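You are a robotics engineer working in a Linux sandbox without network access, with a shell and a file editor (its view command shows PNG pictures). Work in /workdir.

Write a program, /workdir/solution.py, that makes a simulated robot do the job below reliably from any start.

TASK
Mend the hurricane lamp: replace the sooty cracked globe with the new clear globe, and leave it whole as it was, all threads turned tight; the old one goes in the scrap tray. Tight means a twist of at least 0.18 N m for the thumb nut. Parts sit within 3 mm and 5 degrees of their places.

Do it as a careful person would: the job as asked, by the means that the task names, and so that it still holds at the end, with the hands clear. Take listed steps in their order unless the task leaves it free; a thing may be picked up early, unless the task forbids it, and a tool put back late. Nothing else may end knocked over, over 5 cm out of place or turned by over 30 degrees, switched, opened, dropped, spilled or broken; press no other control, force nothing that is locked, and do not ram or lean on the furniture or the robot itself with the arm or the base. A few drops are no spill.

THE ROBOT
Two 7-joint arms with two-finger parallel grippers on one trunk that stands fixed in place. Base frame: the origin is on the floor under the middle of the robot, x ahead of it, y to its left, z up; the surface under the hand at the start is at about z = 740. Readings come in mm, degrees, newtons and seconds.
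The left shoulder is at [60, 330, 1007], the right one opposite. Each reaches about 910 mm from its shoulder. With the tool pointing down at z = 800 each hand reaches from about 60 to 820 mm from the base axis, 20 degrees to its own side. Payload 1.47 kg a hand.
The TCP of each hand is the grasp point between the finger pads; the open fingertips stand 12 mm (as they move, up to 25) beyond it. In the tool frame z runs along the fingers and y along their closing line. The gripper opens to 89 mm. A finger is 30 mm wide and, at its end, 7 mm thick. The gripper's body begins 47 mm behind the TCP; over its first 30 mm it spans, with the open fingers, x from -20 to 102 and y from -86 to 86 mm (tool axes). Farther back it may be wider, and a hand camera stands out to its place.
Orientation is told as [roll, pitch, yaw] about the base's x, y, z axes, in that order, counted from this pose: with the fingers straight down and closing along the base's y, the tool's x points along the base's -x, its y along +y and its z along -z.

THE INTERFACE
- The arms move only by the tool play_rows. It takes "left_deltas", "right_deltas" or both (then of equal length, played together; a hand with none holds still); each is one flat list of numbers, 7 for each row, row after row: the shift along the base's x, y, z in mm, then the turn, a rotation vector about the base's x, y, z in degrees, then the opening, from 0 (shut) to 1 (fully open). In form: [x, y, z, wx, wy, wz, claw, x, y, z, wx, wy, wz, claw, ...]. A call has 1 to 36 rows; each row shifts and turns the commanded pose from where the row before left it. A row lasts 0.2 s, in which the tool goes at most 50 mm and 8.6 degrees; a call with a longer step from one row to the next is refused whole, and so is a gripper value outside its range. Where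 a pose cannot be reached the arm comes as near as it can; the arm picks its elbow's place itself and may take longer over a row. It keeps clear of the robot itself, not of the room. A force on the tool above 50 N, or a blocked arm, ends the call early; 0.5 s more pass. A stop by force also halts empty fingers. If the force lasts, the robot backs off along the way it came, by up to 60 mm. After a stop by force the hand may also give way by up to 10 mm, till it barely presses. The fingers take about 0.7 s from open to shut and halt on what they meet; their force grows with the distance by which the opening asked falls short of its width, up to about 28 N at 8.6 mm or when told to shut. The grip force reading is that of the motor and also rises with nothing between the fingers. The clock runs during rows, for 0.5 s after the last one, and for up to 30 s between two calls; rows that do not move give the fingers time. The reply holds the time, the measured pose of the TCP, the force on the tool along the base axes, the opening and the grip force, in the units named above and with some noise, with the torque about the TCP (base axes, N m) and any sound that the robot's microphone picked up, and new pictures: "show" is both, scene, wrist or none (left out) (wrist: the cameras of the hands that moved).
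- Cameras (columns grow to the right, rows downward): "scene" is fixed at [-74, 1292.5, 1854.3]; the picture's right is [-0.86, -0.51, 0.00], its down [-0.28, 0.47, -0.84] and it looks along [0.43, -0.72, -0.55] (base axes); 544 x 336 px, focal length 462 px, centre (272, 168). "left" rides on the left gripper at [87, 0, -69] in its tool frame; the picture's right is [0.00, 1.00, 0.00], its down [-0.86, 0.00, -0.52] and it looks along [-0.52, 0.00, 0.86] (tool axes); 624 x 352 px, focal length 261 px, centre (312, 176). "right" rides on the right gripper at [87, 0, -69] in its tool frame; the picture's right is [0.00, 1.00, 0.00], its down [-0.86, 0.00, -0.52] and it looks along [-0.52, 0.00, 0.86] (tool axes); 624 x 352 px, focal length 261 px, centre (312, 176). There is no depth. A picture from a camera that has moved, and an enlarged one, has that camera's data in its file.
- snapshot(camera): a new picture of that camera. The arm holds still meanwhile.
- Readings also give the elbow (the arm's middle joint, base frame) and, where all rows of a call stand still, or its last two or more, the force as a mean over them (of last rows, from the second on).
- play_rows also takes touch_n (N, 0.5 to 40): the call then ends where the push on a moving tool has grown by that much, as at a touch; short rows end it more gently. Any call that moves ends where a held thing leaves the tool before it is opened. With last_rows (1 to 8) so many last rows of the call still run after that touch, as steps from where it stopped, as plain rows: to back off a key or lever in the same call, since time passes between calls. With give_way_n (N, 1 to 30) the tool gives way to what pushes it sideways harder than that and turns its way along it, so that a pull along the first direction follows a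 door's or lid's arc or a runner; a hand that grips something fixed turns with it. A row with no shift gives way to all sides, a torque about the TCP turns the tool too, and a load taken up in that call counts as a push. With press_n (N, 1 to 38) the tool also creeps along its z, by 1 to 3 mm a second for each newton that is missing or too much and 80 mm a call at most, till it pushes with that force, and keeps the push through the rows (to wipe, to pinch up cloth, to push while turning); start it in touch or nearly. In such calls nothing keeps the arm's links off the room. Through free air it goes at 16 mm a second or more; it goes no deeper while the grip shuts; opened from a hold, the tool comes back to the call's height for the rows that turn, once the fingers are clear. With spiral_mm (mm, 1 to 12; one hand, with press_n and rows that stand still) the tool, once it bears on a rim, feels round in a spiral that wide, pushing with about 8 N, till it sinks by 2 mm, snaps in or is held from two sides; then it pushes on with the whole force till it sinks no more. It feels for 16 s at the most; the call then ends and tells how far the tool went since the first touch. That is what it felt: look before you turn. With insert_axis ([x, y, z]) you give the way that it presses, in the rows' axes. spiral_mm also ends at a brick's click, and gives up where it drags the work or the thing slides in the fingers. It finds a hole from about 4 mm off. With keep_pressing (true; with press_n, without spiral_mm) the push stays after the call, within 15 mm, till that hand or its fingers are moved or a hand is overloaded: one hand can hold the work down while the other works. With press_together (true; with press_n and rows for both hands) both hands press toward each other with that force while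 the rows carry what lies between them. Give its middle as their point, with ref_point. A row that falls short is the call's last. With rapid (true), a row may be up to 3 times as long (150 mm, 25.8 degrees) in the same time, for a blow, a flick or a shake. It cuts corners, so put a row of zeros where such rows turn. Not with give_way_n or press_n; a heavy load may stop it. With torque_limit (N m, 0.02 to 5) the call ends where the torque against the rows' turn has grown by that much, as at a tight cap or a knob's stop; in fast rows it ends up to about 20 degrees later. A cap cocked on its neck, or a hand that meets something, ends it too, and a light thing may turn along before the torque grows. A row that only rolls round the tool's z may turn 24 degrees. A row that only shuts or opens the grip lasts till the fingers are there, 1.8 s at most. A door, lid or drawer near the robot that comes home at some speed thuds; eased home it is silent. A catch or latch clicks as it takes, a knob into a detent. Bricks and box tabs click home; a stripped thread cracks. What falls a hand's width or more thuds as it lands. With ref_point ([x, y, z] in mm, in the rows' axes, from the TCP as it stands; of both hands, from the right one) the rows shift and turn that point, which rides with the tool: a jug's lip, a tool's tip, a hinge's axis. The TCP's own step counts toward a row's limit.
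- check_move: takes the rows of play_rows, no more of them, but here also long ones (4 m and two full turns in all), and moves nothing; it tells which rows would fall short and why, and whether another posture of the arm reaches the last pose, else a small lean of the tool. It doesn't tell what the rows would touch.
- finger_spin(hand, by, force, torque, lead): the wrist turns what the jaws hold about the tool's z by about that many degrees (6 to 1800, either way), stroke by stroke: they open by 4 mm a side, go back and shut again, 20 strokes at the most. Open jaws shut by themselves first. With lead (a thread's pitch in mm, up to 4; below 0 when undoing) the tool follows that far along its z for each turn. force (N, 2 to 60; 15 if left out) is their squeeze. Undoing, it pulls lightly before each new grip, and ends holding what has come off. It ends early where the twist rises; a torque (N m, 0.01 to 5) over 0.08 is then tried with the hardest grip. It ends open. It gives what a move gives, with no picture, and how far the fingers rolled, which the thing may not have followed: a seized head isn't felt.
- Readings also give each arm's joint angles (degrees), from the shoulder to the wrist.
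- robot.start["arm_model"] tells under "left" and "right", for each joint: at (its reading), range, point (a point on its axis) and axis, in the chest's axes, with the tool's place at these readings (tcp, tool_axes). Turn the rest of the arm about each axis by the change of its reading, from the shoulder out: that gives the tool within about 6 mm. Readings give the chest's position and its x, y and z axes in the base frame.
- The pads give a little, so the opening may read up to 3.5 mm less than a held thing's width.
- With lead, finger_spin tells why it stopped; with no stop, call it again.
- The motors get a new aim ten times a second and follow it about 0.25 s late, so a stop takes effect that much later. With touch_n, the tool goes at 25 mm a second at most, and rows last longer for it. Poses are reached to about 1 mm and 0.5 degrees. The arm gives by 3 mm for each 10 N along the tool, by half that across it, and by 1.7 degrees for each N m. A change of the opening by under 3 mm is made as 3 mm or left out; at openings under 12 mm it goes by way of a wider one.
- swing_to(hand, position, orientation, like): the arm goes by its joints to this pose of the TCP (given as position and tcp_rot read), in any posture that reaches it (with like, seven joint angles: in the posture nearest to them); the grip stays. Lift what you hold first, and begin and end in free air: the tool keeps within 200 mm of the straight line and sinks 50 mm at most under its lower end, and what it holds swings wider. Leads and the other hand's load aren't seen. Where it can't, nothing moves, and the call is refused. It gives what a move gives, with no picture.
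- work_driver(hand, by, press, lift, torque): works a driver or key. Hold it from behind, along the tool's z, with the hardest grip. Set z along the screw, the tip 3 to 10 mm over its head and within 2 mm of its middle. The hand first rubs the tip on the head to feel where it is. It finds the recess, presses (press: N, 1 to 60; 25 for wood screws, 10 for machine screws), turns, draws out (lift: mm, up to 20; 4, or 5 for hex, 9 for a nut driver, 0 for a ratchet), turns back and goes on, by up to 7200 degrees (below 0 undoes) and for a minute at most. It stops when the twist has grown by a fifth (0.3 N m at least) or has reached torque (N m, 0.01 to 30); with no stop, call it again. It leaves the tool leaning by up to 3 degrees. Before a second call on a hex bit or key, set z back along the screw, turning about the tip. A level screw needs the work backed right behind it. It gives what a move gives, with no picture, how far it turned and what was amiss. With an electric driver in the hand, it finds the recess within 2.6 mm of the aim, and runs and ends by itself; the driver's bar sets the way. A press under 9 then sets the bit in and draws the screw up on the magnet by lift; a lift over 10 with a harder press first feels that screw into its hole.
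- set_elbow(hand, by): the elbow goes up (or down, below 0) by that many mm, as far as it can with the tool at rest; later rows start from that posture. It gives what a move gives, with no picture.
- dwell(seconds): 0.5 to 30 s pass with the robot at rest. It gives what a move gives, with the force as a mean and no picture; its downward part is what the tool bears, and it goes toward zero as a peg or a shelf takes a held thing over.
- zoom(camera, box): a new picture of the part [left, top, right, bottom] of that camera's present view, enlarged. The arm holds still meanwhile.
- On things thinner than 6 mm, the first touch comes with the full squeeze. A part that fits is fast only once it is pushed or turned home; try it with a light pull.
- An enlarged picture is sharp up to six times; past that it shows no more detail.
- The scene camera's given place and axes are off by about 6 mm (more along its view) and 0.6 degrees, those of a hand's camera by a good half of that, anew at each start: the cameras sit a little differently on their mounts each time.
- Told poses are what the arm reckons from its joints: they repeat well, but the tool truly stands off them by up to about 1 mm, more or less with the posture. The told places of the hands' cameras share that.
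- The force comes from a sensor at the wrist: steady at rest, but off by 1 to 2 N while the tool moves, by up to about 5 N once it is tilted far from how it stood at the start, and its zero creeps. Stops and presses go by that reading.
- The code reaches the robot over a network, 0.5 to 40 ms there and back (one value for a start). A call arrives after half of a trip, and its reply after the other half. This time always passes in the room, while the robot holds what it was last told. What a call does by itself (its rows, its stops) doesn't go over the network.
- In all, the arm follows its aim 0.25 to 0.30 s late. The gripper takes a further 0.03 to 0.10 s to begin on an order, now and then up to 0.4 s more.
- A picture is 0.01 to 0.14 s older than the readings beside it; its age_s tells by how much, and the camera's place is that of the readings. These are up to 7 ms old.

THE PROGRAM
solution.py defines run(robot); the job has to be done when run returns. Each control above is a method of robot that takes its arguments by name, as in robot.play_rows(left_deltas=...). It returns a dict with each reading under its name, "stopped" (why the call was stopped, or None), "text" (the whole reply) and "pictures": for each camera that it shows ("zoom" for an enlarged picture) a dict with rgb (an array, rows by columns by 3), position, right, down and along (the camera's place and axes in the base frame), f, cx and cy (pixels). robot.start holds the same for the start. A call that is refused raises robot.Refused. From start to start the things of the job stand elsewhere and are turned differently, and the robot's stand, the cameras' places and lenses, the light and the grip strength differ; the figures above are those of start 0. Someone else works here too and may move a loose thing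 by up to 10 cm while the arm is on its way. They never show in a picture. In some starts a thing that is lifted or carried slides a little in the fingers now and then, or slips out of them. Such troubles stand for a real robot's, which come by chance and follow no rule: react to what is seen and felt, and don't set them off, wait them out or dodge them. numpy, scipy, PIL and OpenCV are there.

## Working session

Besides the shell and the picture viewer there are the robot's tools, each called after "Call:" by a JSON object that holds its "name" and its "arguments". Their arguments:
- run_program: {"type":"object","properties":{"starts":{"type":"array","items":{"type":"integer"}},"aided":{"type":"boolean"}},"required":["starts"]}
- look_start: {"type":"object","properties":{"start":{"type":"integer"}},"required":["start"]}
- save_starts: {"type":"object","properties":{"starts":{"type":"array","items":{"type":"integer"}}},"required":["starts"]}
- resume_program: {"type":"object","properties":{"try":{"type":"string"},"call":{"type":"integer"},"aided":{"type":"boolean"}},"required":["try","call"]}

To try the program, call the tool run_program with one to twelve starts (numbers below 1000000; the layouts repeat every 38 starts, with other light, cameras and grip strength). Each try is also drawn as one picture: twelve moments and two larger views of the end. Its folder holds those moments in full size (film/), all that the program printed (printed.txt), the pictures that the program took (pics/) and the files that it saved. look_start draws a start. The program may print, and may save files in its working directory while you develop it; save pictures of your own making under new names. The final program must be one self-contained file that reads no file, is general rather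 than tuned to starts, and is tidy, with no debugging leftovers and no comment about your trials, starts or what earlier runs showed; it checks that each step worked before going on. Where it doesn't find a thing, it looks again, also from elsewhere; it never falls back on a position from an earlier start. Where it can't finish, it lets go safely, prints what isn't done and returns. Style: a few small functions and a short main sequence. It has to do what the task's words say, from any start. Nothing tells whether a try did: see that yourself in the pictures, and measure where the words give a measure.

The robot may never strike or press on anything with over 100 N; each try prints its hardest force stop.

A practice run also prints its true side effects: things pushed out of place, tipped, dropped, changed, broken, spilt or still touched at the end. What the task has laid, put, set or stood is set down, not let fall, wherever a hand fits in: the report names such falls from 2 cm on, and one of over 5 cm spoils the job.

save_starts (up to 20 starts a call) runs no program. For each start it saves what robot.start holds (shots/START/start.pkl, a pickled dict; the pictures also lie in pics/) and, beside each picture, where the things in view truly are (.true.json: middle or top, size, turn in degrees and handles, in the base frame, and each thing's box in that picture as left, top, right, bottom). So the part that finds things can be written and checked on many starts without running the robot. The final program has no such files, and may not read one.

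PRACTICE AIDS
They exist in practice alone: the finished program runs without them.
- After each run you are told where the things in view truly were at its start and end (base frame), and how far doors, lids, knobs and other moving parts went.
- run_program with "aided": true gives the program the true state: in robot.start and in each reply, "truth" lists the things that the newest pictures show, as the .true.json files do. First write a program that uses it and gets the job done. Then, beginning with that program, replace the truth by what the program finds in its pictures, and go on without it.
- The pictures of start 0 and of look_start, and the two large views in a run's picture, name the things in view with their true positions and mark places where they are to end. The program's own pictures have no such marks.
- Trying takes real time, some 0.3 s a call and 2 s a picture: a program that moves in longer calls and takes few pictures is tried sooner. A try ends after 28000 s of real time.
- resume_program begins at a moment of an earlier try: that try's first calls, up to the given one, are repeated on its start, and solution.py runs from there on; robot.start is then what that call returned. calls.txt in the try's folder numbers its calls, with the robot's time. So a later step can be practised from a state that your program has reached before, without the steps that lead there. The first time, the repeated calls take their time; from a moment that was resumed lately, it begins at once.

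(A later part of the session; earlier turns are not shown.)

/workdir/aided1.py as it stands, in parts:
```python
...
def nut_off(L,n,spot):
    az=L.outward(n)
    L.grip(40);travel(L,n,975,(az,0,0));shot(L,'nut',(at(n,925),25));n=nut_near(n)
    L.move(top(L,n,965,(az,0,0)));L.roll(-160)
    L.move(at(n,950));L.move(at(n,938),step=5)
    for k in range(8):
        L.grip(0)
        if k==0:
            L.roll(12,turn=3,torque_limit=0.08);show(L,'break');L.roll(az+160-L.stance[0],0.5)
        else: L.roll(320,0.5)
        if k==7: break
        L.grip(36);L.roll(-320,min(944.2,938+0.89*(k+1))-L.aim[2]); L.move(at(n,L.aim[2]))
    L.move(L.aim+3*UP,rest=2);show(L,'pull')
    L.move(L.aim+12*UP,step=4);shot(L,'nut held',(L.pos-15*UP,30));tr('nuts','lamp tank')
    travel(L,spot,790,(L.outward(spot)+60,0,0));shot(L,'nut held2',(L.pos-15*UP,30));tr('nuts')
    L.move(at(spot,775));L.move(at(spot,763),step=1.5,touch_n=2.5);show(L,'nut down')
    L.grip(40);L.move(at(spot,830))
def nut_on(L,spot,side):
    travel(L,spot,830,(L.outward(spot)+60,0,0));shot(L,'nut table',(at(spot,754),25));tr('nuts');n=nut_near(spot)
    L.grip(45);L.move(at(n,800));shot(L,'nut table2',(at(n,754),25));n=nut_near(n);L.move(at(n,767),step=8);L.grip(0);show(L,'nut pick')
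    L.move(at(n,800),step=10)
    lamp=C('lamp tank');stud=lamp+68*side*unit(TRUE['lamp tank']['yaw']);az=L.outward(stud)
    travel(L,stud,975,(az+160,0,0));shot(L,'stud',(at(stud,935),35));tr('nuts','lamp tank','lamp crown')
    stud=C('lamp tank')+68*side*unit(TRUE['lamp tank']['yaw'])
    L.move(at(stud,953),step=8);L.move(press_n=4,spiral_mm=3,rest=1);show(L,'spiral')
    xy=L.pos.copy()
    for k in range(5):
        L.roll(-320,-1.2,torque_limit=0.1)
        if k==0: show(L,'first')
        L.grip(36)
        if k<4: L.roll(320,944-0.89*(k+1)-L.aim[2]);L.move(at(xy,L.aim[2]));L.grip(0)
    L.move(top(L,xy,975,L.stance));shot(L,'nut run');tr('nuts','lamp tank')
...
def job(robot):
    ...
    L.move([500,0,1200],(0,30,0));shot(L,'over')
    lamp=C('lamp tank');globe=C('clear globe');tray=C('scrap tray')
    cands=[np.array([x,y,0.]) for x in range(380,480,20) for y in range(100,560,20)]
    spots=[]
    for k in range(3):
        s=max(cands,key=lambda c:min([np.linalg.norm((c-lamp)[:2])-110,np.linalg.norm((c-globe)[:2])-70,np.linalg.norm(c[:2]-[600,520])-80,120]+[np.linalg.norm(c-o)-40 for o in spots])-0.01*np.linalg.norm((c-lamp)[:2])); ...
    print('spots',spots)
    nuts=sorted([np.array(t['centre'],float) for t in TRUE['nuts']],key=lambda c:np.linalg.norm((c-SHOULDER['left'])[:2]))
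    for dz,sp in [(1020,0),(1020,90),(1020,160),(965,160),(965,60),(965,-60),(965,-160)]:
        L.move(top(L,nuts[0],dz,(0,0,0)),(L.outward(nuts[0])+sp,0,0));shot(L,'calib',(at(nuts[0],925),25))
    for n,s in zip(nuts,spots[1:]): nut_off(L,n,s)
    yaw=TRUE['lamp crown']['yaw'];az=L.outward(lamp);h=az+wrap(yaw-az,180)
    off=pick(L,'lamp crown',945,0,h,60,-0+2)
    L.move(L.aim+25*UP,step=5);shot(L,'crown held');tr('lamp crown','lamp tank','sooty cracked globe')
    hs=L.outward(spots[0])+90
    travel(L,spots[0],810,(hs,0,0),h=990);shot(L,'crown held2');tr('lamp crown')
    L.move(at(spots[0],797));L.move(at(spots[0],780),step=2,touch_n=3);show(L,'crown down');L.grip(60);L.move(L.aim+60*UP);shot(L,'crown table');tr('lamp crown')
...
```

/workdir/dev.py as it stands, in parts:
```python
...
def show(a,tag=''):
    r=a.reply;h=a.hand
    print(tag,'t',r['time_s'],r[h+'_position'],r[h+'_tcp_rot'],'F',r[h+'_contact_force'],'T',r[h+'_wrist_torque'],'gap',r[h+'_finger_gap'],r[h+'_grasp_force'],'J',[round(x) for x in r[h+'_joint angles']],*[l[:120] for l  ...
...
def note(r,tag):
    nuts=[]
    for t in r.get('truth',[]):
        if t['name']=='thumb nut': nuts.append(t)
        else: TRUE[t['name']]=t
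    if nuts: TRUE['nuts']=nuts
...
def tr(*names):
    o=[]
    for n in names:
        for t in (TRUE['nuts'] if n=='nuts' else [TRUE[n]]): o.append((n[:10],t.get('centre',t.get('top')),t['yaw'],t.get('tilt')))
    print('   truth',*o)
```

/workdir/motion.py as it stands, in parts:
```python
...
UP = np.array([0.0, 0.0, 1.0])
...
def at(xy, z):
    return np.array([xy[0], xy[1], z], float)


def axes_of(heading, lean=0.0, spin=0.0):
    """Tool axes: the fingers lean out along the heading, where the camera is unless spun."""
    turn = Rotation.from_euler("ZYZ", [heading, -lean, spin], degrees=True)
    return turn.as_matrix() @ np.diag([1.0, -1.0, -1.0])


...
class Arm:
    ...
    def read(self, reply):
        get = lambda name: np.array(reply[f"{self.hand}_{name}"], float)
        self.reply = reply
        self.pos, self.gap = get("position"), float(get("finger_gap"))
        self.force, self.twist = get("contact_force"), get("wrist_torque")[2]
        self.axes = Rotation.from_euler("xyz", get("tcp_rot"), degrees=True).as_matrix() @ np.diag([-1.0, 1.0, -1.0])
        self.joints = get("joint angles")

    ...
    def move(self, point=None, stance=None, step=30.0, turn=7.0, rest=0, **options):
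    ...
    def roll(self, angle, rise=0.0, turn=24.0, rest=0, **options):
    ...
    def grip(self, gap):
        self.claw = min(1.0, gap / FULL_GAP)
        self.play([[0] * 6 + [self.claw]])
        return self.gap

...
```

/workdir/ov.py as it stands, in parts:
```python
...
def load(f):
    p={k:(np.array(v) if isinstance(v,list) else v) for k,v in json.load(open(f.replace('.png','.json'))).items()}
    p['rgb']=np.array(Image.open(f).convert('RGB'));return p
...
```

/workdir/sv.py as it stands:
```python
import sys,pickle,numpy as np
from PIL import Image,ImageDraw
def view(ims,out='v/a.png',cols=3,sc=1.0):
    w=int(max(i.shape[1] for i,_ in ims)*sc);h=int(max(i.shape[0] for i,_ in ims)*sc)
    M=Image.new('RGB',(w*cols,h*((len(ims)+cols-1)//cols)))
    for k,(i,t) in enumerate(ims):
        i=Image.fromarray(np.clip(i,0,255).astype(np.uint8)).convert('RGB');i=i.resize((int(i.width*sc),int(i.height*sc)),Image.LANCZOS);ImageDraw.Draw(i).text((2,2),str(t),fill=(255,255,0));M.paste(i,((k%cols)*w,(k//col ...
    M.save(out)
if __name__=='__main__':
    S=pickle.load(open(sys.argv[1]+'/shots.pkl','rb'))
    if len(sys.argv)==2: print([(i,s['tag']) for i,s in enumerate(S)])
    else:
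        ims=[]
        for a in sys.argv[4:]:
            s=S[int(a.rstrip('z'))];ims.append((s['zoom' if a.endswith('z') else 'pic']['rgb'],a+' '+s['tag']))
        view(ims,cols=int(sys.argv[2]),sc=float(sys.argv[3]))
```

```bash
cd /workdir; d=$(ls -d runs/* | tail -1); cut -c1-250 $d/printed.txt | head -8; cp $d/pics/*zoom.png v/a.png 2>/dev/null || cp $(ls $d/pics/*zoom.png | tail -1) v/a.png
```

```text
47.01045746067525 -89.0
pre t 524.2 [519.2, 108.1, 945.1] [50.0, 0.1, -43.1] F [1.7, 0.1, -1.7] T [0.13, 0.04, 0.14] gap 0.0 19.4 J [33, 16, 6, 127, -22, -13, -75]
 t 527.5 [584.8, 179.5, 815.0] [50.0, 0.1, -43.2] F [2.0, -0.2, -2.1] T [0.19, 0.03, 0.18] gap 0.0 19.7 J [41, 47, 2, 102, -9, -19, -85]
touch t 530.5 [584.3, 179.0, 796.0] [50.0, 0.1, -43.2] F [1.9, -0.8, -1.6] T [0.2, 0.05, 0.2] gap 0.0 19.8 J [41, 50, 1, 101, -9, -20, -85] stopped in row 12 (right hand): the force on the tool changed by as much as was asked; the commanded pose now 
press t 531.9 [585.1, 179.3, 795.4] [51.1, 0.4, -42.5] F [-2.9, -6.0, 11.7] T [0.38, 0.14, 0.28] gap 0.0 19.5 J [40, 50, 2, 100, -10, -22, -85]
   truth ('lamp tank', [597.0, 246.0, 831.0], -43.0, 0)
seated t 558.1 [646.8, 199.8, 937.5] [-0.2, -0.2, 28.5] F [1.8, -0.6, 0.3] T [-0.01, 0.03, 0.02] gap 24.8 28.1 J [-9, 29, 28, 86, -14, 68, -130] stopped in row 25 (left hand): the torque grew by the amount asked; the commanded pose is now the measure
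right [0.8, -2.2, 11.4]
```

View /workdir/v/a.png

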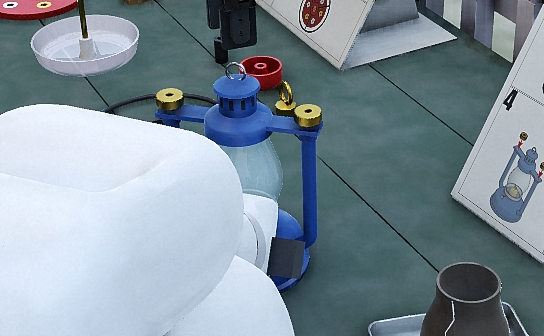

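```bash
cd /workdir; cat >> dev.py <<'E'
_print=print
def print(*a,**k):
    with open('log.txt','a') as f: _print(*a,**k,file=f)
E
python3 - <<'E'
s=open('aided1.py').read()
s=s.replace("L.move(at(stud,953),step=8);L.move(press_n=4,spiral_mm=3,rest=1);show(L,'spiral')","L.move(at(stud,955),step=8);L.move(at(stud,941),step=1.5,touch_n=3);show(L,'stud touch');L.move(press_n=3,rest=1);show(L,'pressed')")
s=s.replace("L.roll(12,turn=3,torque_limit=0.08);show(L,'break');","o=[]\n            for j in range(4): L.roll(1.5,rest=1);o.append(float(L.twist))\n            print('break',o);")
s=s.replace("for dz,sp in [(1020,0),(1020,90),(1020,160),(965,160),(965,60),(965,-60),(965,-160)]:","for dz,sp in [(1020,0),(1020,140),(965,140),(965,0),(965,-140)]:")
open('aided1.py','w').write(s)
E
cat motion.py dev.py aided1.py > solution.py
```

```text
(no output)
```

Call:
{"name": "run_program", "arguments": {"starts": [2,5,9,17,7,16,34,37], "aided": true}}

```text
start 2: the program ran to its end; ended at 488 s after 336 calls; force stops 0; side effects: none; picture: runs/012_start2/film.png
truly, at the start (base frame, mm): lamp tank middle [584.0, 201.0, 831.0], turned -71.0 degrees; clear globe middle [544.0, -197.0, 795.0], turned 33.0 degrees; lamp crown middle [584.0, 201.0, 934.0], turned -71.0 degrees; thumb nut middle [562.0, 265.0, 918.0], turned -71.0 degrees; thumb nut middle [607.0, 136.0, 918.0], turned -71.0 degrees; sooty cracked globe middle [584.0, 201.0, 851.0], turned -71.0 degrees; scrap tray top [522.0, -14.0, 744.0], turned -103.0 degrees; scrap tray middle [522.0, -14.0, 752.0], turned -103.0 degrees
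truly, at the end (base frame, mm): lamp tank middle [582.0, 201.0, 831.0], turned -71.0 degrees; clear globe middle [582.0, 201.0, 851.0], turned 65.0 degrees; lamp crown middle [582.0, 201.0, 934.0], turned -71.0 degrees; thumb nut middle [604.0, 137.0, 920.0], turned 154.0 degrees; thumb nut middle [561.0, 265.0, 920.0], turned 168.0 degrees; sooty cracked globe middle [523.0, -14.0, 799.0], turned -92.0 degrees; scrap tray top [522.0, -14.0, 744.0], turned -103.0 degrees; leaflet middle [799.0, 20.0, 873.0], turned -95.0 degrees; scrap tray middle [522.0, -14.0, 752.0], turned -103.0 degrees; hanging eye middle [720.0, 440.0, 764.0], turned -90.0 degrees; perch ring middle [565.0, 470.0, 746.0], turned -90.0 degrees; ant moat middle [730.0, 530.0, 752.0], turned -90.0 degrees

start 5: the program ran to its end; ended at 484 s after 343 calls; force stops 0; side effects: none; picture: runs/012_start5/film.png
truly, at the start (base frame, mm): lamp tank middle [613.0, 201.0, 831.0], turned -35.0 degrees; clear globe middle [600.0, -53.0, 795.0], turned -53.0 degrees; lamp crown middle [613.0, 201.0, 934.0], turned -35.0 degrees; thumb nut middle [557.0, 240.0, 918.0], turned -35.0 degrees; thumb nut middle [669.0, 162.0, 918.0], turned -35.0 degrees; sooty cracked globe middle [613.0, 201.0, 851.0], turned -35.0 degrees; scrap tray top [835.0, -129.0, 744.0], turned -87.0 degrees
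truly, at the end (base frame, mm): lamp tank middle [613.0, 203.0, 831.0], turned -36.0 degrees; clear globe middle [614.0, 204.0, 851.0], turned -32.0 degrees; lamp crown middle [613.0, 203.0, 934.0], turned -36.0 degrees; thumb nut middle [668.0, 163.0, 920.0], turned -155.0 degrees; thumb nut middle [557.0, 242.0, 921.0], turned -155.0 degrees; sooty cracked globe middle [839.0, -128.0, 799.0], turned -61.0 degrees; scrap tray top [835.0, -129.0, 744.0], turned -87.0 degrees; perch ring middle [715.0, 520.0, 746.0], turned -90.0 degrees

start 9: the program ran to its end; ended at 496 s after 345 calls; force stops 0; side effects: none; picture: runs/012_start9/film.png
truly, at the start (base frame, mm): lamp tank middle [670.0, 351.0, 831.0], turned -178.0 degrees; clear globe middle [465.0, 152.0, 795.0], turned 36.0 degrees; lamp crown middle [670.0, 351.0, 934.0], turned -178.0 degrees; thumb nut middle [738.0, 353.0, 918.0], turned -178.0 degrees; thumb nut middle [602.0, 348.0, 918.0], turned -178.0 degrees; sooty cracked globe middle [670.0, 351.0, 851.0], turned -178.0 degrees; scrap tray top [726.0, 186.0, 744.0], turned 88.0 degrees
truly, at the end (base frame, mm): lamp tank middle [670.0, 342.0, 831.0], turned 168.0 degrees; clear globe middle [671.0, 341.0, 851.0], turned 52.0 degrees; lamp crown middle [670.0, 342.0, 934.0], turned 168.0 degrees; thumb nut middle [737.0, 328.0, 920.0], turned 32.0 degrees; thumb nut middle [604.0, 356.0, 920.0], turned 40.0 degrees; sooty cracked globe middle [726.0, 186.0, 799.0], turned 168.0 degrees; scrap tray middle [726.0, 186.0, 752.0], turned 88.0 degrees; leaflet middle [941.0, 229.0, 873.0], turned -87.0 degrees; hanging eye middle [770.0, 590.0, 764.0], turned -90.0 degrees; perch ring middle [615.0,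 620.0, 746.0], turned -90.0 degrees; ant moat middle [780.0, 680.0, 752.0], turned -90.0 degrees

start 17: the program crashed; ended at 427 s after 304 calls; force stops 0; side effects: none; picture: runs/012_start17/film.png
truly, at the start (base frame, mm): lamp tank middle [704.0, 209.0, 831.0], turned -132.0 degrees; clear globe middle [492.0, 81.0, 795.0], turned -61.0 degrees; lamp crown middle [704.0, 209.0, 934.0], turned -132.0 degrees; thumb nut middle [749.0, 259.0, 918.0], turned -132.0 degrees; thumb nut middle [658.0, 158.0, 918.0], turned -132.0 degrees; sooty cracked globe middle [704.0, 209.0, 851.0], turned -132.0 degrees; scrap tray top [415.0, -109.0, 744.0], turned 80.0 degrees; scrap tray middle [415.0, -109.0, 752.0], turned 80.0 degrees
truly, at the end (base frame, mm): lamp tank middle [704.0, 206.0, 831.0], turned -132.0 degrees; clear globe middle [705.0, 206.0, 851.0], turned -42.0 degrees; lamp crown middle [704.0, 206.0, 934.0], turned -132.0 degrees; thumb nut middle [684.0, 398.0, 752.0], turned -152.0 degrees; thumb nut middle [659.0, 156.0, 920.0], turned 114.0 degrees; sooty cracked globe middle [416.0, -110.0, 799.0], turned -177.0 degrees; scrap tray top [415.0, -109.0, 744.0], turned 80.0 degrees; perch ring middle [615.0, 520.0, 746.0], turned -90.0 degrees; scrap tray middle [415.0, -109.0, 752.0], turned 80.0 degrees
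Traceback (most recent call last):
  File "solution.py", line 209, in run
    try: job(robot)
         ~~~^^^^^^^
  File "solution.py", line 255, in job
    nut_on(L,spots[1],1);nut_on(L,spots[2],-1)
                         ~~~~~~^^^^^^^^^^^^^^^
  File "solution.py", line 190, in nut_on
    travel(L,stud,975,(az+160,0,0));shot(L,'stud',(at(stud,935),35));tr('nuts','lamp tank','lamp crown')
    ~~~~~~^^^^^^^^^^^^^^^^^^^^^^^^^
  File "solution.py", line 164, in travel
    arm.move(top(arm,arm.aim,max(h,arm.aim[2]),arm.stance));arm.move(top(arm,xy,h,stance),stance);arm.move(top(arm,xy,z,stance))
                                                                                                  ~~~~~~~~^^^^^^^^^^^^^^^^^^^^^^
  File "solution.py", line 93, in move
    return self.play(rows + [[0] * 6 + [self.claw]] * rest, **options)
           ~~~~~~~~~^^^^^^^^^^^^^^^^^^^^^^^^^^^^^^^^^^^^^^^^^^^^^^^^^^
  File "solution.py", line 74, in play
    self.read(self.robot.play_rows(**{self.hand + "_deltas": flat}, **options))
              ~~~~~~~~~~~~~~~~~~~~^^^^^^^^^^^^^^^^^^^^^^^^^^^^^^^^^^^^^^^^^^^^
Refused: row 1 steps farther than a row can; nothing moved

start 7: the program ran to its end; ended at 502 s after 343 calls; force stops 0; side effects: none; picture: runs/012_start7/film.png
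truly, at the start (base frame, mm): lamp tank middle [398.0, 123.0, 831.0], turned -94.0 degrees; clear globe middle [397.0, -43.0, 795.0], turned 18.0 degrees; lamp crown middle [398.0, 123.0, 934.0], turned -94.0 degrees; thumb nut middle [402.0, 191.0, 918.0], turned -94.0 degrees; thumb nut middle [393.0, 55.0, 918.0], turned -94.0 degrees; sooty cracked globe middle [398.0, 123.0, 851.0], turned -94.0 degrees; scrap tray top [646.0, -149.0, 744.0], turned -89.0 degrees; perch ring middle [565.0, 470.0, 746.0], turned -90.0 degrees; scrap tray middle [646.0, -149.0, 752.0], turned -89.0 degrees
truly, at the end (base frame, mm): lamp tank middle [398.0, 123.0, 831.0], turned -93.0 degrees; clear globe middle [399.0, 123.0, 851.0], turned 34.0 degrees; lamp crown middle [398.0, 123.0, 934.0], turned -93.0 degrees; thumb nut middle [394.0, 55.0, 920.0], turned 122.0 degrees; thumb nut middle [402.0, 191.0, 920.0], turned 153.0 degrees; sooty cracked globe middle [646.0, -147.0, 799.0], turned -129.0 degrees; scrap tray top [646.0, -149.0, 744.0], turned -89.0 degrees

start 16: the program ran to its end; ended at 504 s after 342 calls; force stops 0; side effects: none; picture: runs/012_start16/film.png
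truly, at the start (base frame, mm): lamp tank middle [553.0, 186.0, 831.0], turned -63.0 degrees; clear globe middle [763.0, 126.0, 795.0], turned -142.0 degrees; lamp crown middle [553.0, 186.0, 934.0], turned -63.0 degrees; thumb nut middle [522.0, 246.0, 918.0], turned -63.0 degrees; thumb nut middle [584.0, 125.0, 918.0], turned -63.0 degrees; sooty cracked globe middle [553.0, 186.0, 851.0], turned -63.0 degrees; scrap tray top [727.0, -50.0, 744.0], turned -67.0 degrees
truly, at the end (base frame, mm): lamp tank middle [552.0, 187.0, 831.0], turned -64.0 degrees; clear globe middle [553.0, 187.0, 851.0], turned -143.0 degrees; lamp crown middle [552.0, 187.0, 934.0], turned -64.0 degrees; thumb nut middle [582.0, 126.0, 920.0], turned 150.0 degrees; thumb nut middle [522.0, 248.0, 920.0], turned -158.0 degrees; sooty cracked globe middle [729.0, -51.0, 799.0], turned -86.0 degrees; scrap tray top [727.0, -50.0, 744.0], turned -67.0 degrees; scrap tray middle [727.0, -50.0, 752.0], turned -67.0 degrees

start 34: the program ran to its end; ended at 478 s after 336 calls; force stops 0; side effects: none; picture: runs/012_start34/film.png
truly, at the start (base frame, mm): lamp tank middle [417.0, 201.0, 831.0], turned -44.0 degrees; clear globe middle [383.0, 39.0, 795.0], turned -93.0 degrees; lamp crown middle [417.0, 201.0, 934.0], turned -44.0 degrees; thumb nut middle [368.0, 248.0, 918.0], turned -44.0 degrees; thumb nut middle [466.0, 154.0, 918.0], turned -44.0 degrees; sooty cracked globe middle [417.0, 201.0, 851.0], turned -44.0 degrees; scrap tray top [604.0, -49.0, 744.0], turned -74.0 degrees
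truly, at the end (base frame, mm): lamp tank middle [416.0, 200.0, 831.0], turned -44.0 degrees; clear globe middle [416.0, 200.0, 851.0], turned -72.0 degrees; lamp crown middle [416.0, 200.0, 934.0], turned -45.0 degrees; thumb nut middle [464.0, 152.0, 920.0], turned -164.0 degrees; thumb nut middle [367.0, 248.0, 920.0], turned -155.0 degrees; sooty cracked globe middle [605.0, -49.0, 799.0], turned -59.0 degrees; scrap tray top [604.0, -49.0, 744.0], turned -74.0 degrees; scrap tray middle [604.0, -49.0, 752.0], turned -74.0 degrees

start 37: the program ran to its end; ended at 486 s after 337 calls; force stops 0; side effects: none; picture: runs/012_start37/film.png
truly, at the start (base frame, mm): lamp tank middle [673.0, 292.0, 831.0], turned -73.0 degrees; clear globe middle [693.0, 134.0, 795.0], turned -5.0 degrees; lamp crown middle [673.0, 292.0, 934.0], turned -73.0 degrees; thumb nut middle [654.0, 357.0, 918.0], turned -73.0 degrees; thumb nut middle [693.0, 227.0, 918.0], turned -73.0 degrees; sooty cracked globe middle [673.0, 292.0, 851.0], turned -73.0 degrees; scrap tray top [741.0, -6.0, 744.0], turned -88.0 degrees
truly, at the end (base frame, mm): lamp tank middle [675.0, 293.0, 831.0], turned -74.0 degrees; clear globe middle [676.0, 293.0, 851.0], turned 8.0 degrees; lamp crown middle [675.0, 293.0, 934.0], turned -74.0 degrees; thumb nut middle [694.0, 227.0, 921.0], turned 166.0 degrees; thumb nut middle [656.0, 358.0, 920.0], turned 178.0 degrees; sooty cracked globe middle [856.0, 224.0, 777.0], turned 153.0 degrees; scrap tray top [741.0, -6.0, 744.0], turned -88.0 degrees; scrap tray middle [741.0, -6.0, 752.0], turned -88.0 degrees; leaflet middle [1020.0, 126.0, 873.0], turned -88.0 degrees; perch ring middle [715.0, 620.0, 746.0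], turned -90.0 degrees; hanging eye middle [870.0, 590.0, 764.0], turned -90.0 degrees
```

```bash
cd /workdir; cat > an.py <<'E'
import sys,pickle,numpy as np
# print offsets of held things in tool frame, and moves of things
for d in sys.argv[1:]:
    S=pickle.load(open(d+'/shots.pkl','rb'));print(d)
    for i,s in enumerate(S):
        if not s['truth']: continue
        if s['gap']<60 and any(k in s['tag'] for k in ['held','grasp','over','stud','empty']) and s['tag']!='over':
            t=min([t for t in s['truth'] if 'centre' in t and t['name']!='lamp tank' and (('nut' in t['name'])==(s['gap']<30))],key=lambda t:np.linalg.norm(t['centre']-s['pos']),default=None)
            if t: print('  ',i,s['tag'][-10:],t['name'][:6],((t['centre']-s['pos'])@s['axes']).round(0).astype(int),t['tilt'],s['gap'],end=';')
    print()
E
python3 an.py runs/012_start{17,37,9,2}; grep -h break runs/012*/log.txt; grep -A3 -B3 "old down" runs/012_start37/log.txt | cut -c1-250; tail -5 runs/012_start17/log.txt | cut -c1-250;  grep "lamp tank" runs/012_start9/log.txt | sed "s/.*'lamp tank'//" | cut -c1-32 | tr '\n' ' '
```

```text
runs/012_start17
   8 nut held thumb  [ 1  0 19] 0 24.5;   9 nut held2 thumb  [ 0  0 19] 0 24.5;   11 nut held thumb  [ 0  0 19] 0 24.1;   12 nut held2 thumb  [ 1  0 19] 0 24.1;   15 rown grasp lamp c [ 0  0 13] 0 43.5;   16 crown held lamp c [ 0  0 12] 0 43.5;   17 rown held2 lamp c [ 0  0 13] 0 43.5;   21 lobe grasp sooty  [ 0  0 61] 0 54.1;   22 old held sooty  [ 0  0 61] 0 54.1;   23 over tray sooty  [ 1  0 62] 0 53.7;   27 lobe grasp clear  [ 0  0 61] 0 54.1;   28 new held clear  [ 1  0 61] 0 54.1;   29 empty lamp clear  [ 1  0 61] 0 54.1;   30 new over clear  [ 0  0 61] 0 54.1;   34 rown grasp lamp c [ 0  0 14] 0 43.5;   35 crown held lamp c [-1  0 14] 0 43.5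;   36 crown over lamp c [ 0  0 14] 0 43.5;   40 stud thumb  [ 1  0 19] 1 23.5;
runs/012_start37
   8 nut held thumb  [ 0  0 19] 0 24.7;   9 nut held2 thumb  [ 0  0 20] 0 24.7;   11 nut held thumb  [ 0  0 21] 0 24.5;   12 nut held2 thumb  [-1  1 21] 0 24.5;   15 rown grasp lamp c [ 0  0 13] 0 43.7;   16 crown held lamp c [ 0  0 12] 0 43.7;   17 rown held2 lamp c [ 0  0 13] 0 43.7;   21 lobe grasp sooty  [-10   0  60] 0 53.3;   22 old held thumb  [-271  -53  140] 0 0.0;   23 over tray thumb  [-454 -194   59] 0 0.0;   27 lobe grasp clear  [-1  0 60] 0 52.8;   28 new held clear  [ 0  0 61] 0 52.8;   29 empty lamp clear  [ 0  0 60] 0 52.8;   30 new over clear  [ 0  0 61] 1 52.8;   34 rown grasp lamp c [ 0  0 13] 0 43.7;   35 crown held lamp c [ 0  0 13] 0 43.7;   36 crown over lamp c [ 0  0 14] 1 42.7;   40 stud thumb  [ 0  0 20] 1 24.7;   44 stud thumb  [ 0  0 22] 1 23.5;
runs/012_start9
   8 nut held thumb  [ 0  0 21] 1 25.7;   9 nut held2 thumb  [ 0  1 21] 1 25.7;   11 nut held thumb  [-1  0 19] 0 24.6;   12 nut held2 thumb  [ 0  1 19] 0 24.6;   15 rown grasp lamp c [ 0  0 13] 0 43.7;   16 crown held lamp c [-1  0 12] 0 43.7;   17 rown held2 lamp c [-1  1 12] 0 43.7;   21 lobe grasp sooty  [ 0  0 61] 0 53.8;   22 old held sooty  [-1  0 61] 0 53.8;   23 over tray sooty  [-1  0 61] 0 53.8;   29 lobe grasp clear  [ 0  0 60] 0 53.4;   30 new held clear  [ 1  0 61] 0 53.4;   31 empty lamp clear  [ 0  0 60] 0 53.4;   32 new over clear  [ 0  1 60] 0 53.4;   36 rown grasp lamp c [ 0  0 13] 0 43.7;   37 crown held lamp c [ 0  0 13] 0 43.7;   38 crown over lamp c [ 1  0 13] 0 43.7;   42 stud thumb  [ 0  0 19] 0 25.7;   46 stud thumb  [ 0  0 20] 1 24.6;
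runs/012_start2
   8 nut held thumb  [ 1  0 19] 0 25.3;   9 nut held2 thumb  [ 1  0 19] 0 25.3;   11 nut held thumb  [ 0  0 19] 0 25.0;   12 nut held2 thumb  [ 0  0 19] 0 24.3;   15 rown grasp lamp c [-1  0 13] 0 43.5;   16 crown held lamp c [ 0  0 13] 0 43.5;   17 rown held2 lamp c [ 0  0 14] 1 42.9;   21 lobe grasp sooty  [ 0  0 61] 0 53.8;   22 old held sooty  [ 0  0 61] 0 53.8;   23 over tray sooty  [ 0 -1 61] 0 53.8;   27 lobe grasp clear  [-3  0 61] 0 53.1;   28 new held clear  [-3  0 62] 0 53.1;   29 empty lamp clear  [-3  0 62] 0 53.1;   30 new over clear  [-4  0 61] 0 53.1;   34 rown grasp lamp c [ 0  0 13] 0 43.5;   35 crown held lamp c [ 0  0 13] 0 43.5;   36 crown over lamp c [ 0  0 14] 0 43.5;   40 stud thumb  [ 0  0 19] 1 25.3;   44 stud thumb  [ 1  0 19] 1 23.7;
break [-0.04, -0.06, -0.04, -0.03]
break [0.03, 0.01, -0.06, -0.06]
break [-0.04, -0.04, -0.03, -0.03]
break [-0.05, -0.04, -0.04, -0.02]
break [-0.03, -0.04, -0.02, -0.02]
break [-0.05, -0.04, -0.03, -0.02]
break [-0.04, -0.03, -0.03, -0.02]
break [-0.04, -0.03, -0.02, -0.03]
break [-0.04, -0.02, -0.03, -0.04]
break [-0.03, -0.02, -0.03, -0.03]
break [-0.04, -0.03, -0.03, -0.04]
break [-0.08, -0.03, -0.03, -0.03]
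break [-0.04, -0.04, -0.04, -0.04]
break [-0.04, -0.04, -0.04, -0.05]
break [-0.06, -0.04, -0.03, -0.02]
break [-0.06, -0.04, -0.04, -0.04]
pick sooty cracked globe t 270.0 [672.0, 292.0, 912.2] [0.2, 11.7, 176.3] F [0.2, 0.4, 0.4] T [-0.05, 0.04, -0.01] gap 53.3 28.2 J [40, 29, -43, 100, 26, 49, -17]
   truth ('sooty crac', [674.0, 291.0, 851.0], -74.0, 0) ('lamp tank', [674.0, 292.0, 831.0], -73.0, 0)
   truth ('sooty crac', [674.0, 291.0, 851.0], -74.0, 0) ('scrap tray', [741.0, -6.0, 752.0], -88.0, 0)
old down t 284.0 [741.3, -6.3, 849.1] [0.0, 12.1, 153.6] F [0.0, 0.2, 0.2] T [-0.03, -0.01, -0.01] gap 0.0 15.6 J [37, 65, -27, 44, 27, 64, -9]
   truth ('sooty crac', [674.0, 291.0, 851.0], -74.0, 0)
pick clear globe t 296.3 [693.6, 134.0, 855.4] [-0.2, 0.0, 162.7] F [-0.2, 0.2, 0.4] T [-0.08, -0.01, -0.01] gap 52.8 28.5 J [38, 50, -34, 69, 27, 68, -13]
   truth ('clear glob', [693.0, 135.0, 815.0], -5.0, 0)
pressed t 361.0 [658.7, 156.1, 943.4] [0.0, -0.1, -35.8] F [-1.5, -0.1, 3.0] T [-0.03, 0.06, -0.03] gap 23.5 28.3 J [30, 33, -19, 78, 11, 71, 154]
first t 364.3 [659.2, 155.6, 942.6] [-0.2, -0.1, 4.2] F [1.3, -1.1, 4.1] T [0.02, 0.15, 0.01] gap 23.5 28.3 J [-7, 36, 34, 77, -20, 73, -149]
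   truth ('nuts', [380.0, 180.0, 747.0], 150.0, 0) ('nuts', [659.0, 156.0, 920.0], 114.0, 0) ('lamp tank', [704.0, 206.0, 831.0], -132.0, 0)
   truth ('nuts', [380.0, 180.0, 747.0], 150.0, 0) ('nuts', [659.0, 156.0, 920.0], 114.0, 0)
nut pick t 421.0 [379.4, 179.6, 767.0] [-0.1, 0.2, -144.9] F [0.0, 0.0, 0.6] T [0.01, 0.02, -0.01] gap 23.5 28.5 J [-16, 4, 40, 153, -7, 24, 66]
, [670.0, 351.0, 831.0], -178.0, , [671.0, 351.0, 831.0], -178.0, , [671.0, 351.0, 831.0], -178.0, , [671.0, 351.0, 831.0], -178.0, , [671.0, 351.0, 831.0], -178.0, , [671.0, 351.0, 831.0], -178.0, , [671.0, 351.0, 831.0], -178.0, , [671.0, 351.0, 831.0], -178.0, , [671.0, 351.0, 831.0], -178.0, , [669.0, 338.0, 831.0], 172.0,  , [669.0, 338.0, 831.0], 172.0,  , [670.0, 342.0, 831.0], 168.0,  
```

```bash
cd /workdir; awk '$2>268 && $2<278' runs/012_start37/calls.txt; tail -6 runs/012_start17/calls.txt; python3 sv.py runs/012_start37 3 0.8 20 21 22; cp v/a.png v/b.png; ls runs/012_start17/film; python3 - <<'E'
from PIL import Image
a=Image.open('/workdir/v/b.png');b=Image.open('/workdir/runs/012_start17/film.png');print(b.size)
M=Image.new('RGB',(max(a.width,b.width),a.height+b.height));M.paste(a,(0,0));M.paste(b,(0,a.height));M.save('/workdir/v/a.png')
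E
```

```text
181 268.5 s play_rows
182 270.0 s play_rows
183 270.1 s snapshot
184 271.5 s play_rows
185 271.6 s snapshot
186 273.5 s play_rows
187 275.7 s play_rows
298 418.3 s zoom
299 419.8 s play_rows
300 421.0 s play_rows
301 422.4 s play_rows
302 424.5 s play_rows
303 426.8 s play_rows
00_0s.png
01_28s.png
02_53s.png
03_74s.png
04_98s.png
05_125s.png
06_147s.png
07_185s.png
08_232s.png
09_286s.png
10_355s.png
11_427s.png
(1280, 1000)
```

View /workdir/v/a.png

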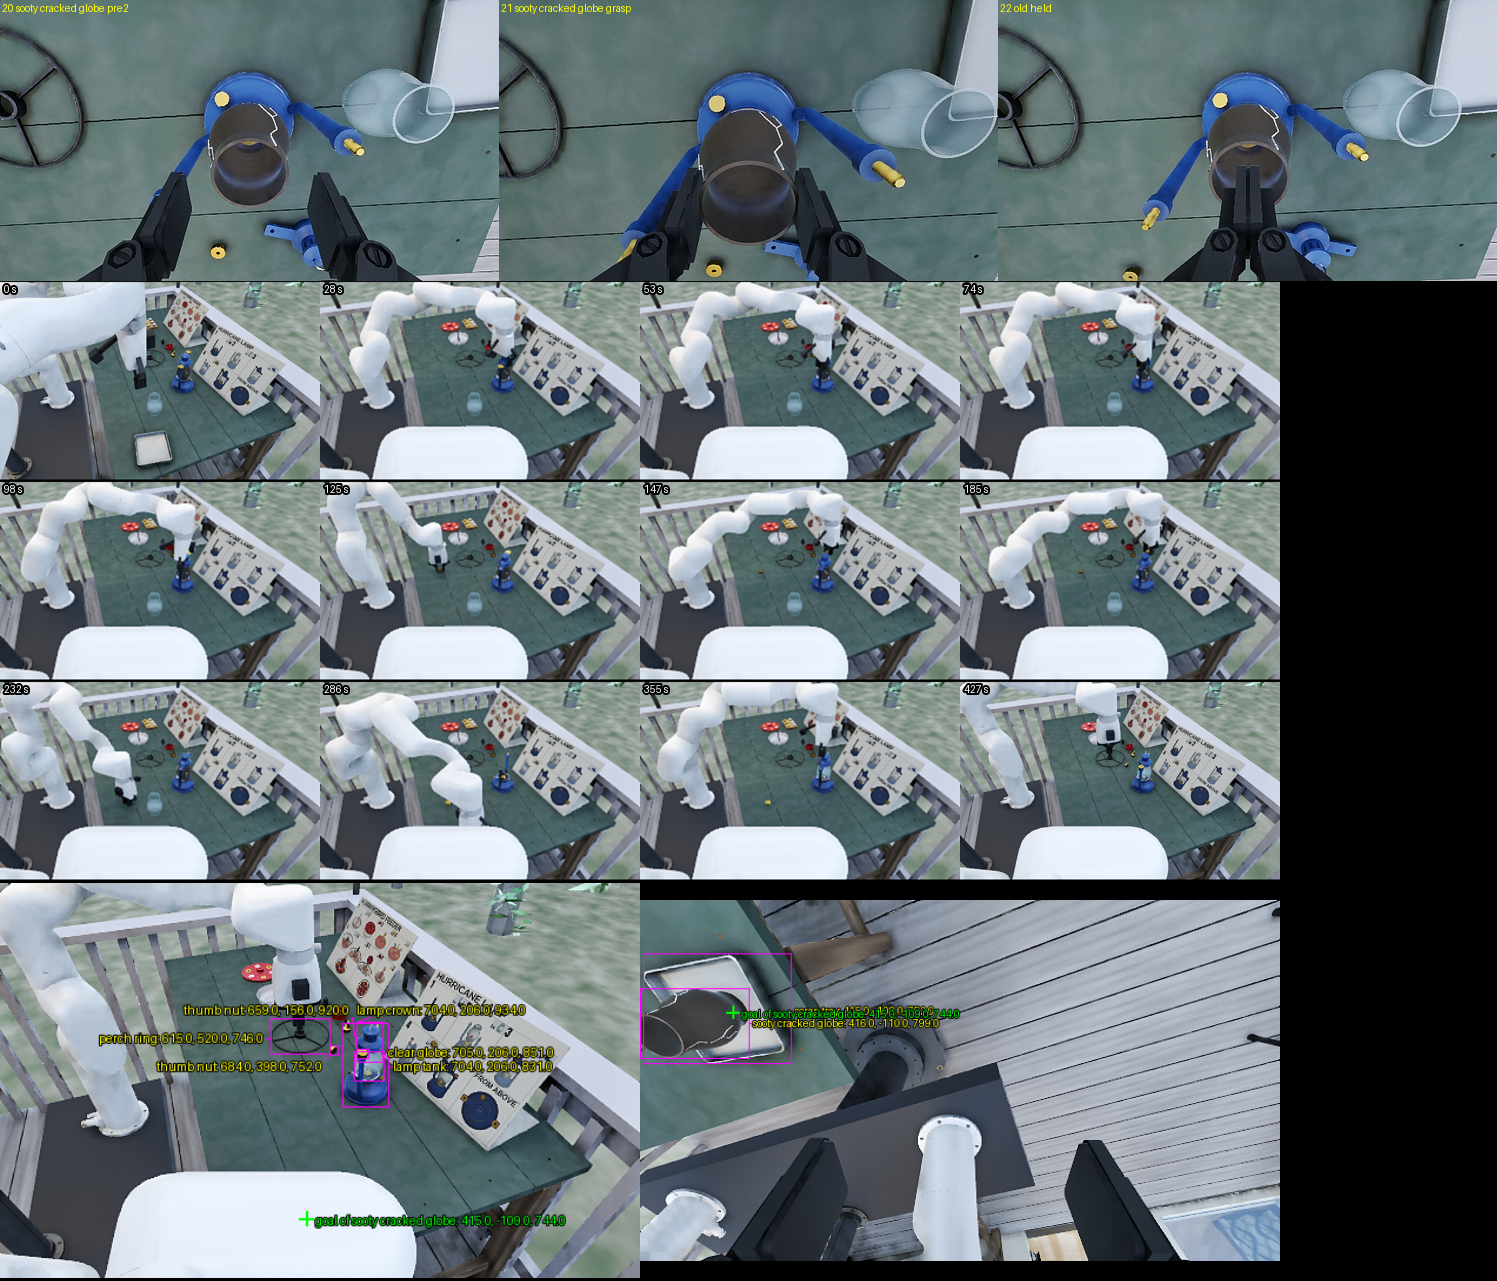

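```bash
cd /workdir; cat > t.py <<'E'
print=_print
def run(robot):
    L=Arm(robot,'left');L.claw=0
    L.stance=np.array([-3.7,12,0]);L.aim_axes=axes_of(*L.stance)
    for k in range(9):
        L.move(L.aim+6*UP);show(L);note(robot.snapshot(camera='left'),'');tr('sooty cracked globe')
        if L.gap<10: break
    L.grip(70);L.move(at(L.aim,912),step=6);L.grip(0);show(L);L.move(L.aim+55*UP,step=6);show(L)
E
cat motion.py dev.py t.py > solution.py
```

```text
(no output)
```

Call:
{"name": "resume_program", "arguments": {"try": "runs/012_start37", "call": 183, "aided": true}}

```text
start 37: the program ran to its end; ended at 285 s after 22 calls; force stops 0; side effects: hurr globe old is still touched; picture: runs/013_start37/film.png
truly, at the start (base frame, mm): lamp tank middle [673.0, 292.0, 831.0], turned -73.0 degrees; clear globe middle [693.0, 134.0, 795.0], turned -5.0 degrees; lamp crown middle [673.0, 292.0, 934.0], turned -73.0 degrees; thumb nut middle [654.0, 357.0, 918.0], turned -73.0 degrees; thumb nut middle [693.0, 227.0, 918.0], turned -73.0 degrees; sooty cracked globe middle [673.0, 292.0, 851.0], turned -73.0 degrees; scrap tray top [741.0, -6.0, 744.0], turned -88.0 degrees
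truly, at the end (base frame, mm): lamp tank middle [674.0, 292.0, 831.0], turned -73.0 degrees; clear globe middle [693.0, 134.0, 795.0], turned -5.0 degrees; lamp crown middle [460.0, 200.0, 776.0], turned 72.0 degrees; thumb nut middle [440.0, 361.0, 747.0], turned -130.0 degrees; thumb nut middle [401.0, 520.0, 747.0], turned -108.0 degrees; sooty cracked globe middle [672.0, 292.0, 906.0], turned -77.0 degrees; scrap tray top [741.0, -6.0, 744.0], turned -88.0 degrees; scrap tray middle [741.0, -6.0, 752.0], turned -88.0 degrees; perch ring middle [715.0, 620.0, 746.0], turned -90.0 degrees; leaflet middle [1020.0, 126.0, 873.0], turned -88.0 degrees; hanging eye middle [870.0, 590.0, 764.0], turned -90.0 degrees
 t 270.9 [672.5, 292.7, 918.1] [0.2, 11.8, 176.3] F [0.2, 0.2, 0.3] T [-0.04, 0.04, -0.02] gap 53.3 0.1 J [40, 28, -43, 99, 26, 50, -17]
   truth ('sooty crac', [674.0, 293.0, 851.0], -75.0, 0)
 t 271.7 [672.0, 292.6, 924.0] [0.2, 11.7, 176.3] F [0.4, 0.2, -0.8] T [-0.03, 0.06, 0.0] gap 52.8 27.2 J [40, 28, -44, 99, 25, 51, -16]
   truth ('sooty crac', [673.0, 292.0, 857.0], -75.0, 0)
 t 272.5 [672.1, 292.6, 929.8] [0.2, 11.7, 176.3] F [-0.2, 0.3, -0.9] T [-0.05, -0.02, -0.01] gap 52.8 27.4 J [40, 27, -44, 98, 25, 51, -16]
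   truth ('sooty crac', [673.0, 292.0, 862.0], -75.0, 0)
 t 273.3 [672.3, 292.5, 935.6] [0.2, 11.8, 176.3] F [0.5, 0.4, -0.9] T [-0.06, 0.07, -0.02] gap 52.8 27.4 J [40, 27, -44, 98, 24, 52, -16]
   truth ('sooty crac', [673.0, 292.0, 868.0], -75.0, 0)
 t 274.1 [672.0, 291.8, 941.8] [0.2, 11.7, 176.3] F [-0.3, 0.2, -0.7] T [-0.03, -0.04, 0.0] gap 52.8 27.3 J [40, 27, -44, 97, 24, 53, -15]
   truth ('sooty crac', [673.0, 292.0, 874.0], -75.0, 0)
 t 274.9 [672.3, 292.0, 947.9] [0.2, 11.7, 176.3] F [0.1, 0.5, -0.7] T [-0.07, 0.02, -0.01] gap 52.8 27.3 J [40, 26, -44, 97, 24, 54, -15]
   truth ('sooty crac', [673.0, 292.0, 880.0], -75.0, 0)
 t 275.7 [672.3, 292.0, 953.6] [0.2, 11.7, 176.3] F [-0.1, 0.4, -1.2] T [-0.07, 0.0, -0.02] gap 52.8 27.1 J [40, 26, -44, 96, 23, 54, -15]
   truth ('sooty crac', [673.0, 292.0, 886.0], -75.0, 0)
 t 276.5 [672.2, 292.0, 960.1] [0.2, 11.7, 176.3] F [0.4, 0.2, -1.1] T [-0.03, 0.06, -0.02] gap 52.8 27.1 J [41, 26, -45, 96, 23, 55, -14]
   truth ('sooty crac', [673.0, 292.0, 893.0], -75.0, 0)
 t 277.3 [672.2, 292.4, 966.0] [0.2, 11.7, 176.3] F [0.1, 0.1, -1.0] T [-0.02, 0.02, 0.0] gap 52.8 27.6 J [41, 25, -45, 95, 22, 56, -14]
   truth ('sooty crac', [673.0, 292.0, 898.0], -75.0, 0)
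 t 282.4 [672.2, 292.4, 911.8] [0.2, 11.7, 176.3] F [0.2, 0.3, 0.6] T [-0.03, 0.05, -0.01] gap 52.3 27.4 J [39, 28, -42, 100, 25, 49, -16]
 t 284.9 [671.8, 292.1, 966.6] [0.2, 11.7, 176.3] F [0.1, 0.4, -1.1] T [-0.05, 0.02, -0.02] gap 52.3 27.8 J [41, 25, -46, 95, 23, 56, -14]
```

```bash
cd /workdir; cat > t.py <<'E'
print=_print
def run(robot):
    L=Arm(robot,'left');L.claw=0
    print(robot.start['text'][-400:]);show(L)
    for k in range(5):
        note(robot.snapshot(camera='scene'),'');tr('nuts');robot.dwell(seconds=1)
    robot.zoom(camera='scene',box=[230,90,350,170])
E
cat motion.py dev.py t.py > solution.py
```

```text
(no output)
```

Call:
{"name": "resume_program", "arguments": {"try": "runs/012_start17", "call": 303, "aided": true}}

```text
start 17: the program ran to its end; ended at 435 s after 11 calls; force stops 0; side effects: none; picture: runs/014_start17/film.png
truly, at the start (base frame, mm): lamp tank middle [704.0, 209.0, 831.0], turned -132.0 degrees; clear globe middle [492.0, 81.0, 795.0], turned -61.0 degrees; lamp crown middle [704.0, 209.0, 934.0], turned -132.0 degrees; thumb nut middle [749.0, 259.0, 918.0], turned -132.0 degrees; thumb nut middle [658.0, 158.0, 918.0], turned -132.0 degrees; sooty cracked globe middle [704.0, 209.0, 851.0], turned -132.0 degrees; scrap tray top [415.0, -109.0, 744.0], turned 80.0 degrees; scrap tray middle [415.0, -109.0, 752.0], turned 80.0 degrees
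truly, at the end (base frame, mm): lamp tank middle [704.0, 206.0, 831.0], turned -132.0 degrees; clear globe middle [705.0, 206.0, 851.0], turned -42.0 degrees; lamp crown middle [704.0, 206.0, 934.0], turned -132.0 degrees; thumb nut middle [684.0, 398.0, 752.0], turned -152.0 degrees; thumb nut middle [659.0, 156.0, 920.0], turned 114.0 degrees; sooty cracked globe middle [416.0, -110.0, 799.0], turned -177.0 degrees; scrap tray top [415.0, -109.0, 744.0], turned 80.0 degrees; perch ring middle [615.0, 520.0, 746.0], turned -90.0 degrees; scrap tray middle [415.0, -109.0, 752.0], turned 80.0 degrees
ght_grasp_force: 0.0
right_joint angles: [3.5, -38.3, -18.9, 129.7, -11.4, 87.2, 9.1]
right_elbow: [-81.1, -356.1, 1268.0]
left joints allow a turn about the tool's z of: [270.0, -80.0]
chest position: [-0.0, 0.1, 1006.9]
chest axes: [[1.0, 0.0, 0.0], [0.0, 1.0, 0.0], [0.0, 0.0, 1.0]]
heard: thud
stopped in row 8 (left hand): the held thing left the tool; the commanded pose is now the measured one
 t 426.8 [516.4, 211.9, 1020.2] [0.1, 0.2, -97.3] F [-0.1, 0.2, 0.5] T [-0.03, 0.0, -0.01] gap 0.0 20.9 J [-26, -2, 40, 110, 1, 72, 96] heard: thud stopped in row 8 (left hand): the held thing left the tool; the commanded pose is now the measured one
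   truth ('nuts', [682.0, 397.0, 752.0], -152.0, 90) ('nuts', [659.0, 156.0, 920.0], 114.0, 0)
   truth ('nuts', [684.0, 398.0, 752.0], -152.0, 90) ('nuts', [659.0, 156.0, 920.0], 114.0, 0)
   truth ('nuts', [684.0, 398.0, 752.0], -152.0, 90) ('nuts', [659.0, 156.0, 920.0], 114.0, 0)
   truth ('nuts', [684.0, 398.0, 752.0], -152.0, 90) ('nuts', [659.0, 156.0, 920.0], 114.0, 0)
   truth ('nuts', [684.0, 398.0, 752.0], -152.0, 90) ('nuts', [659.0, 156.0, 920.0], 114.0, 0)
```

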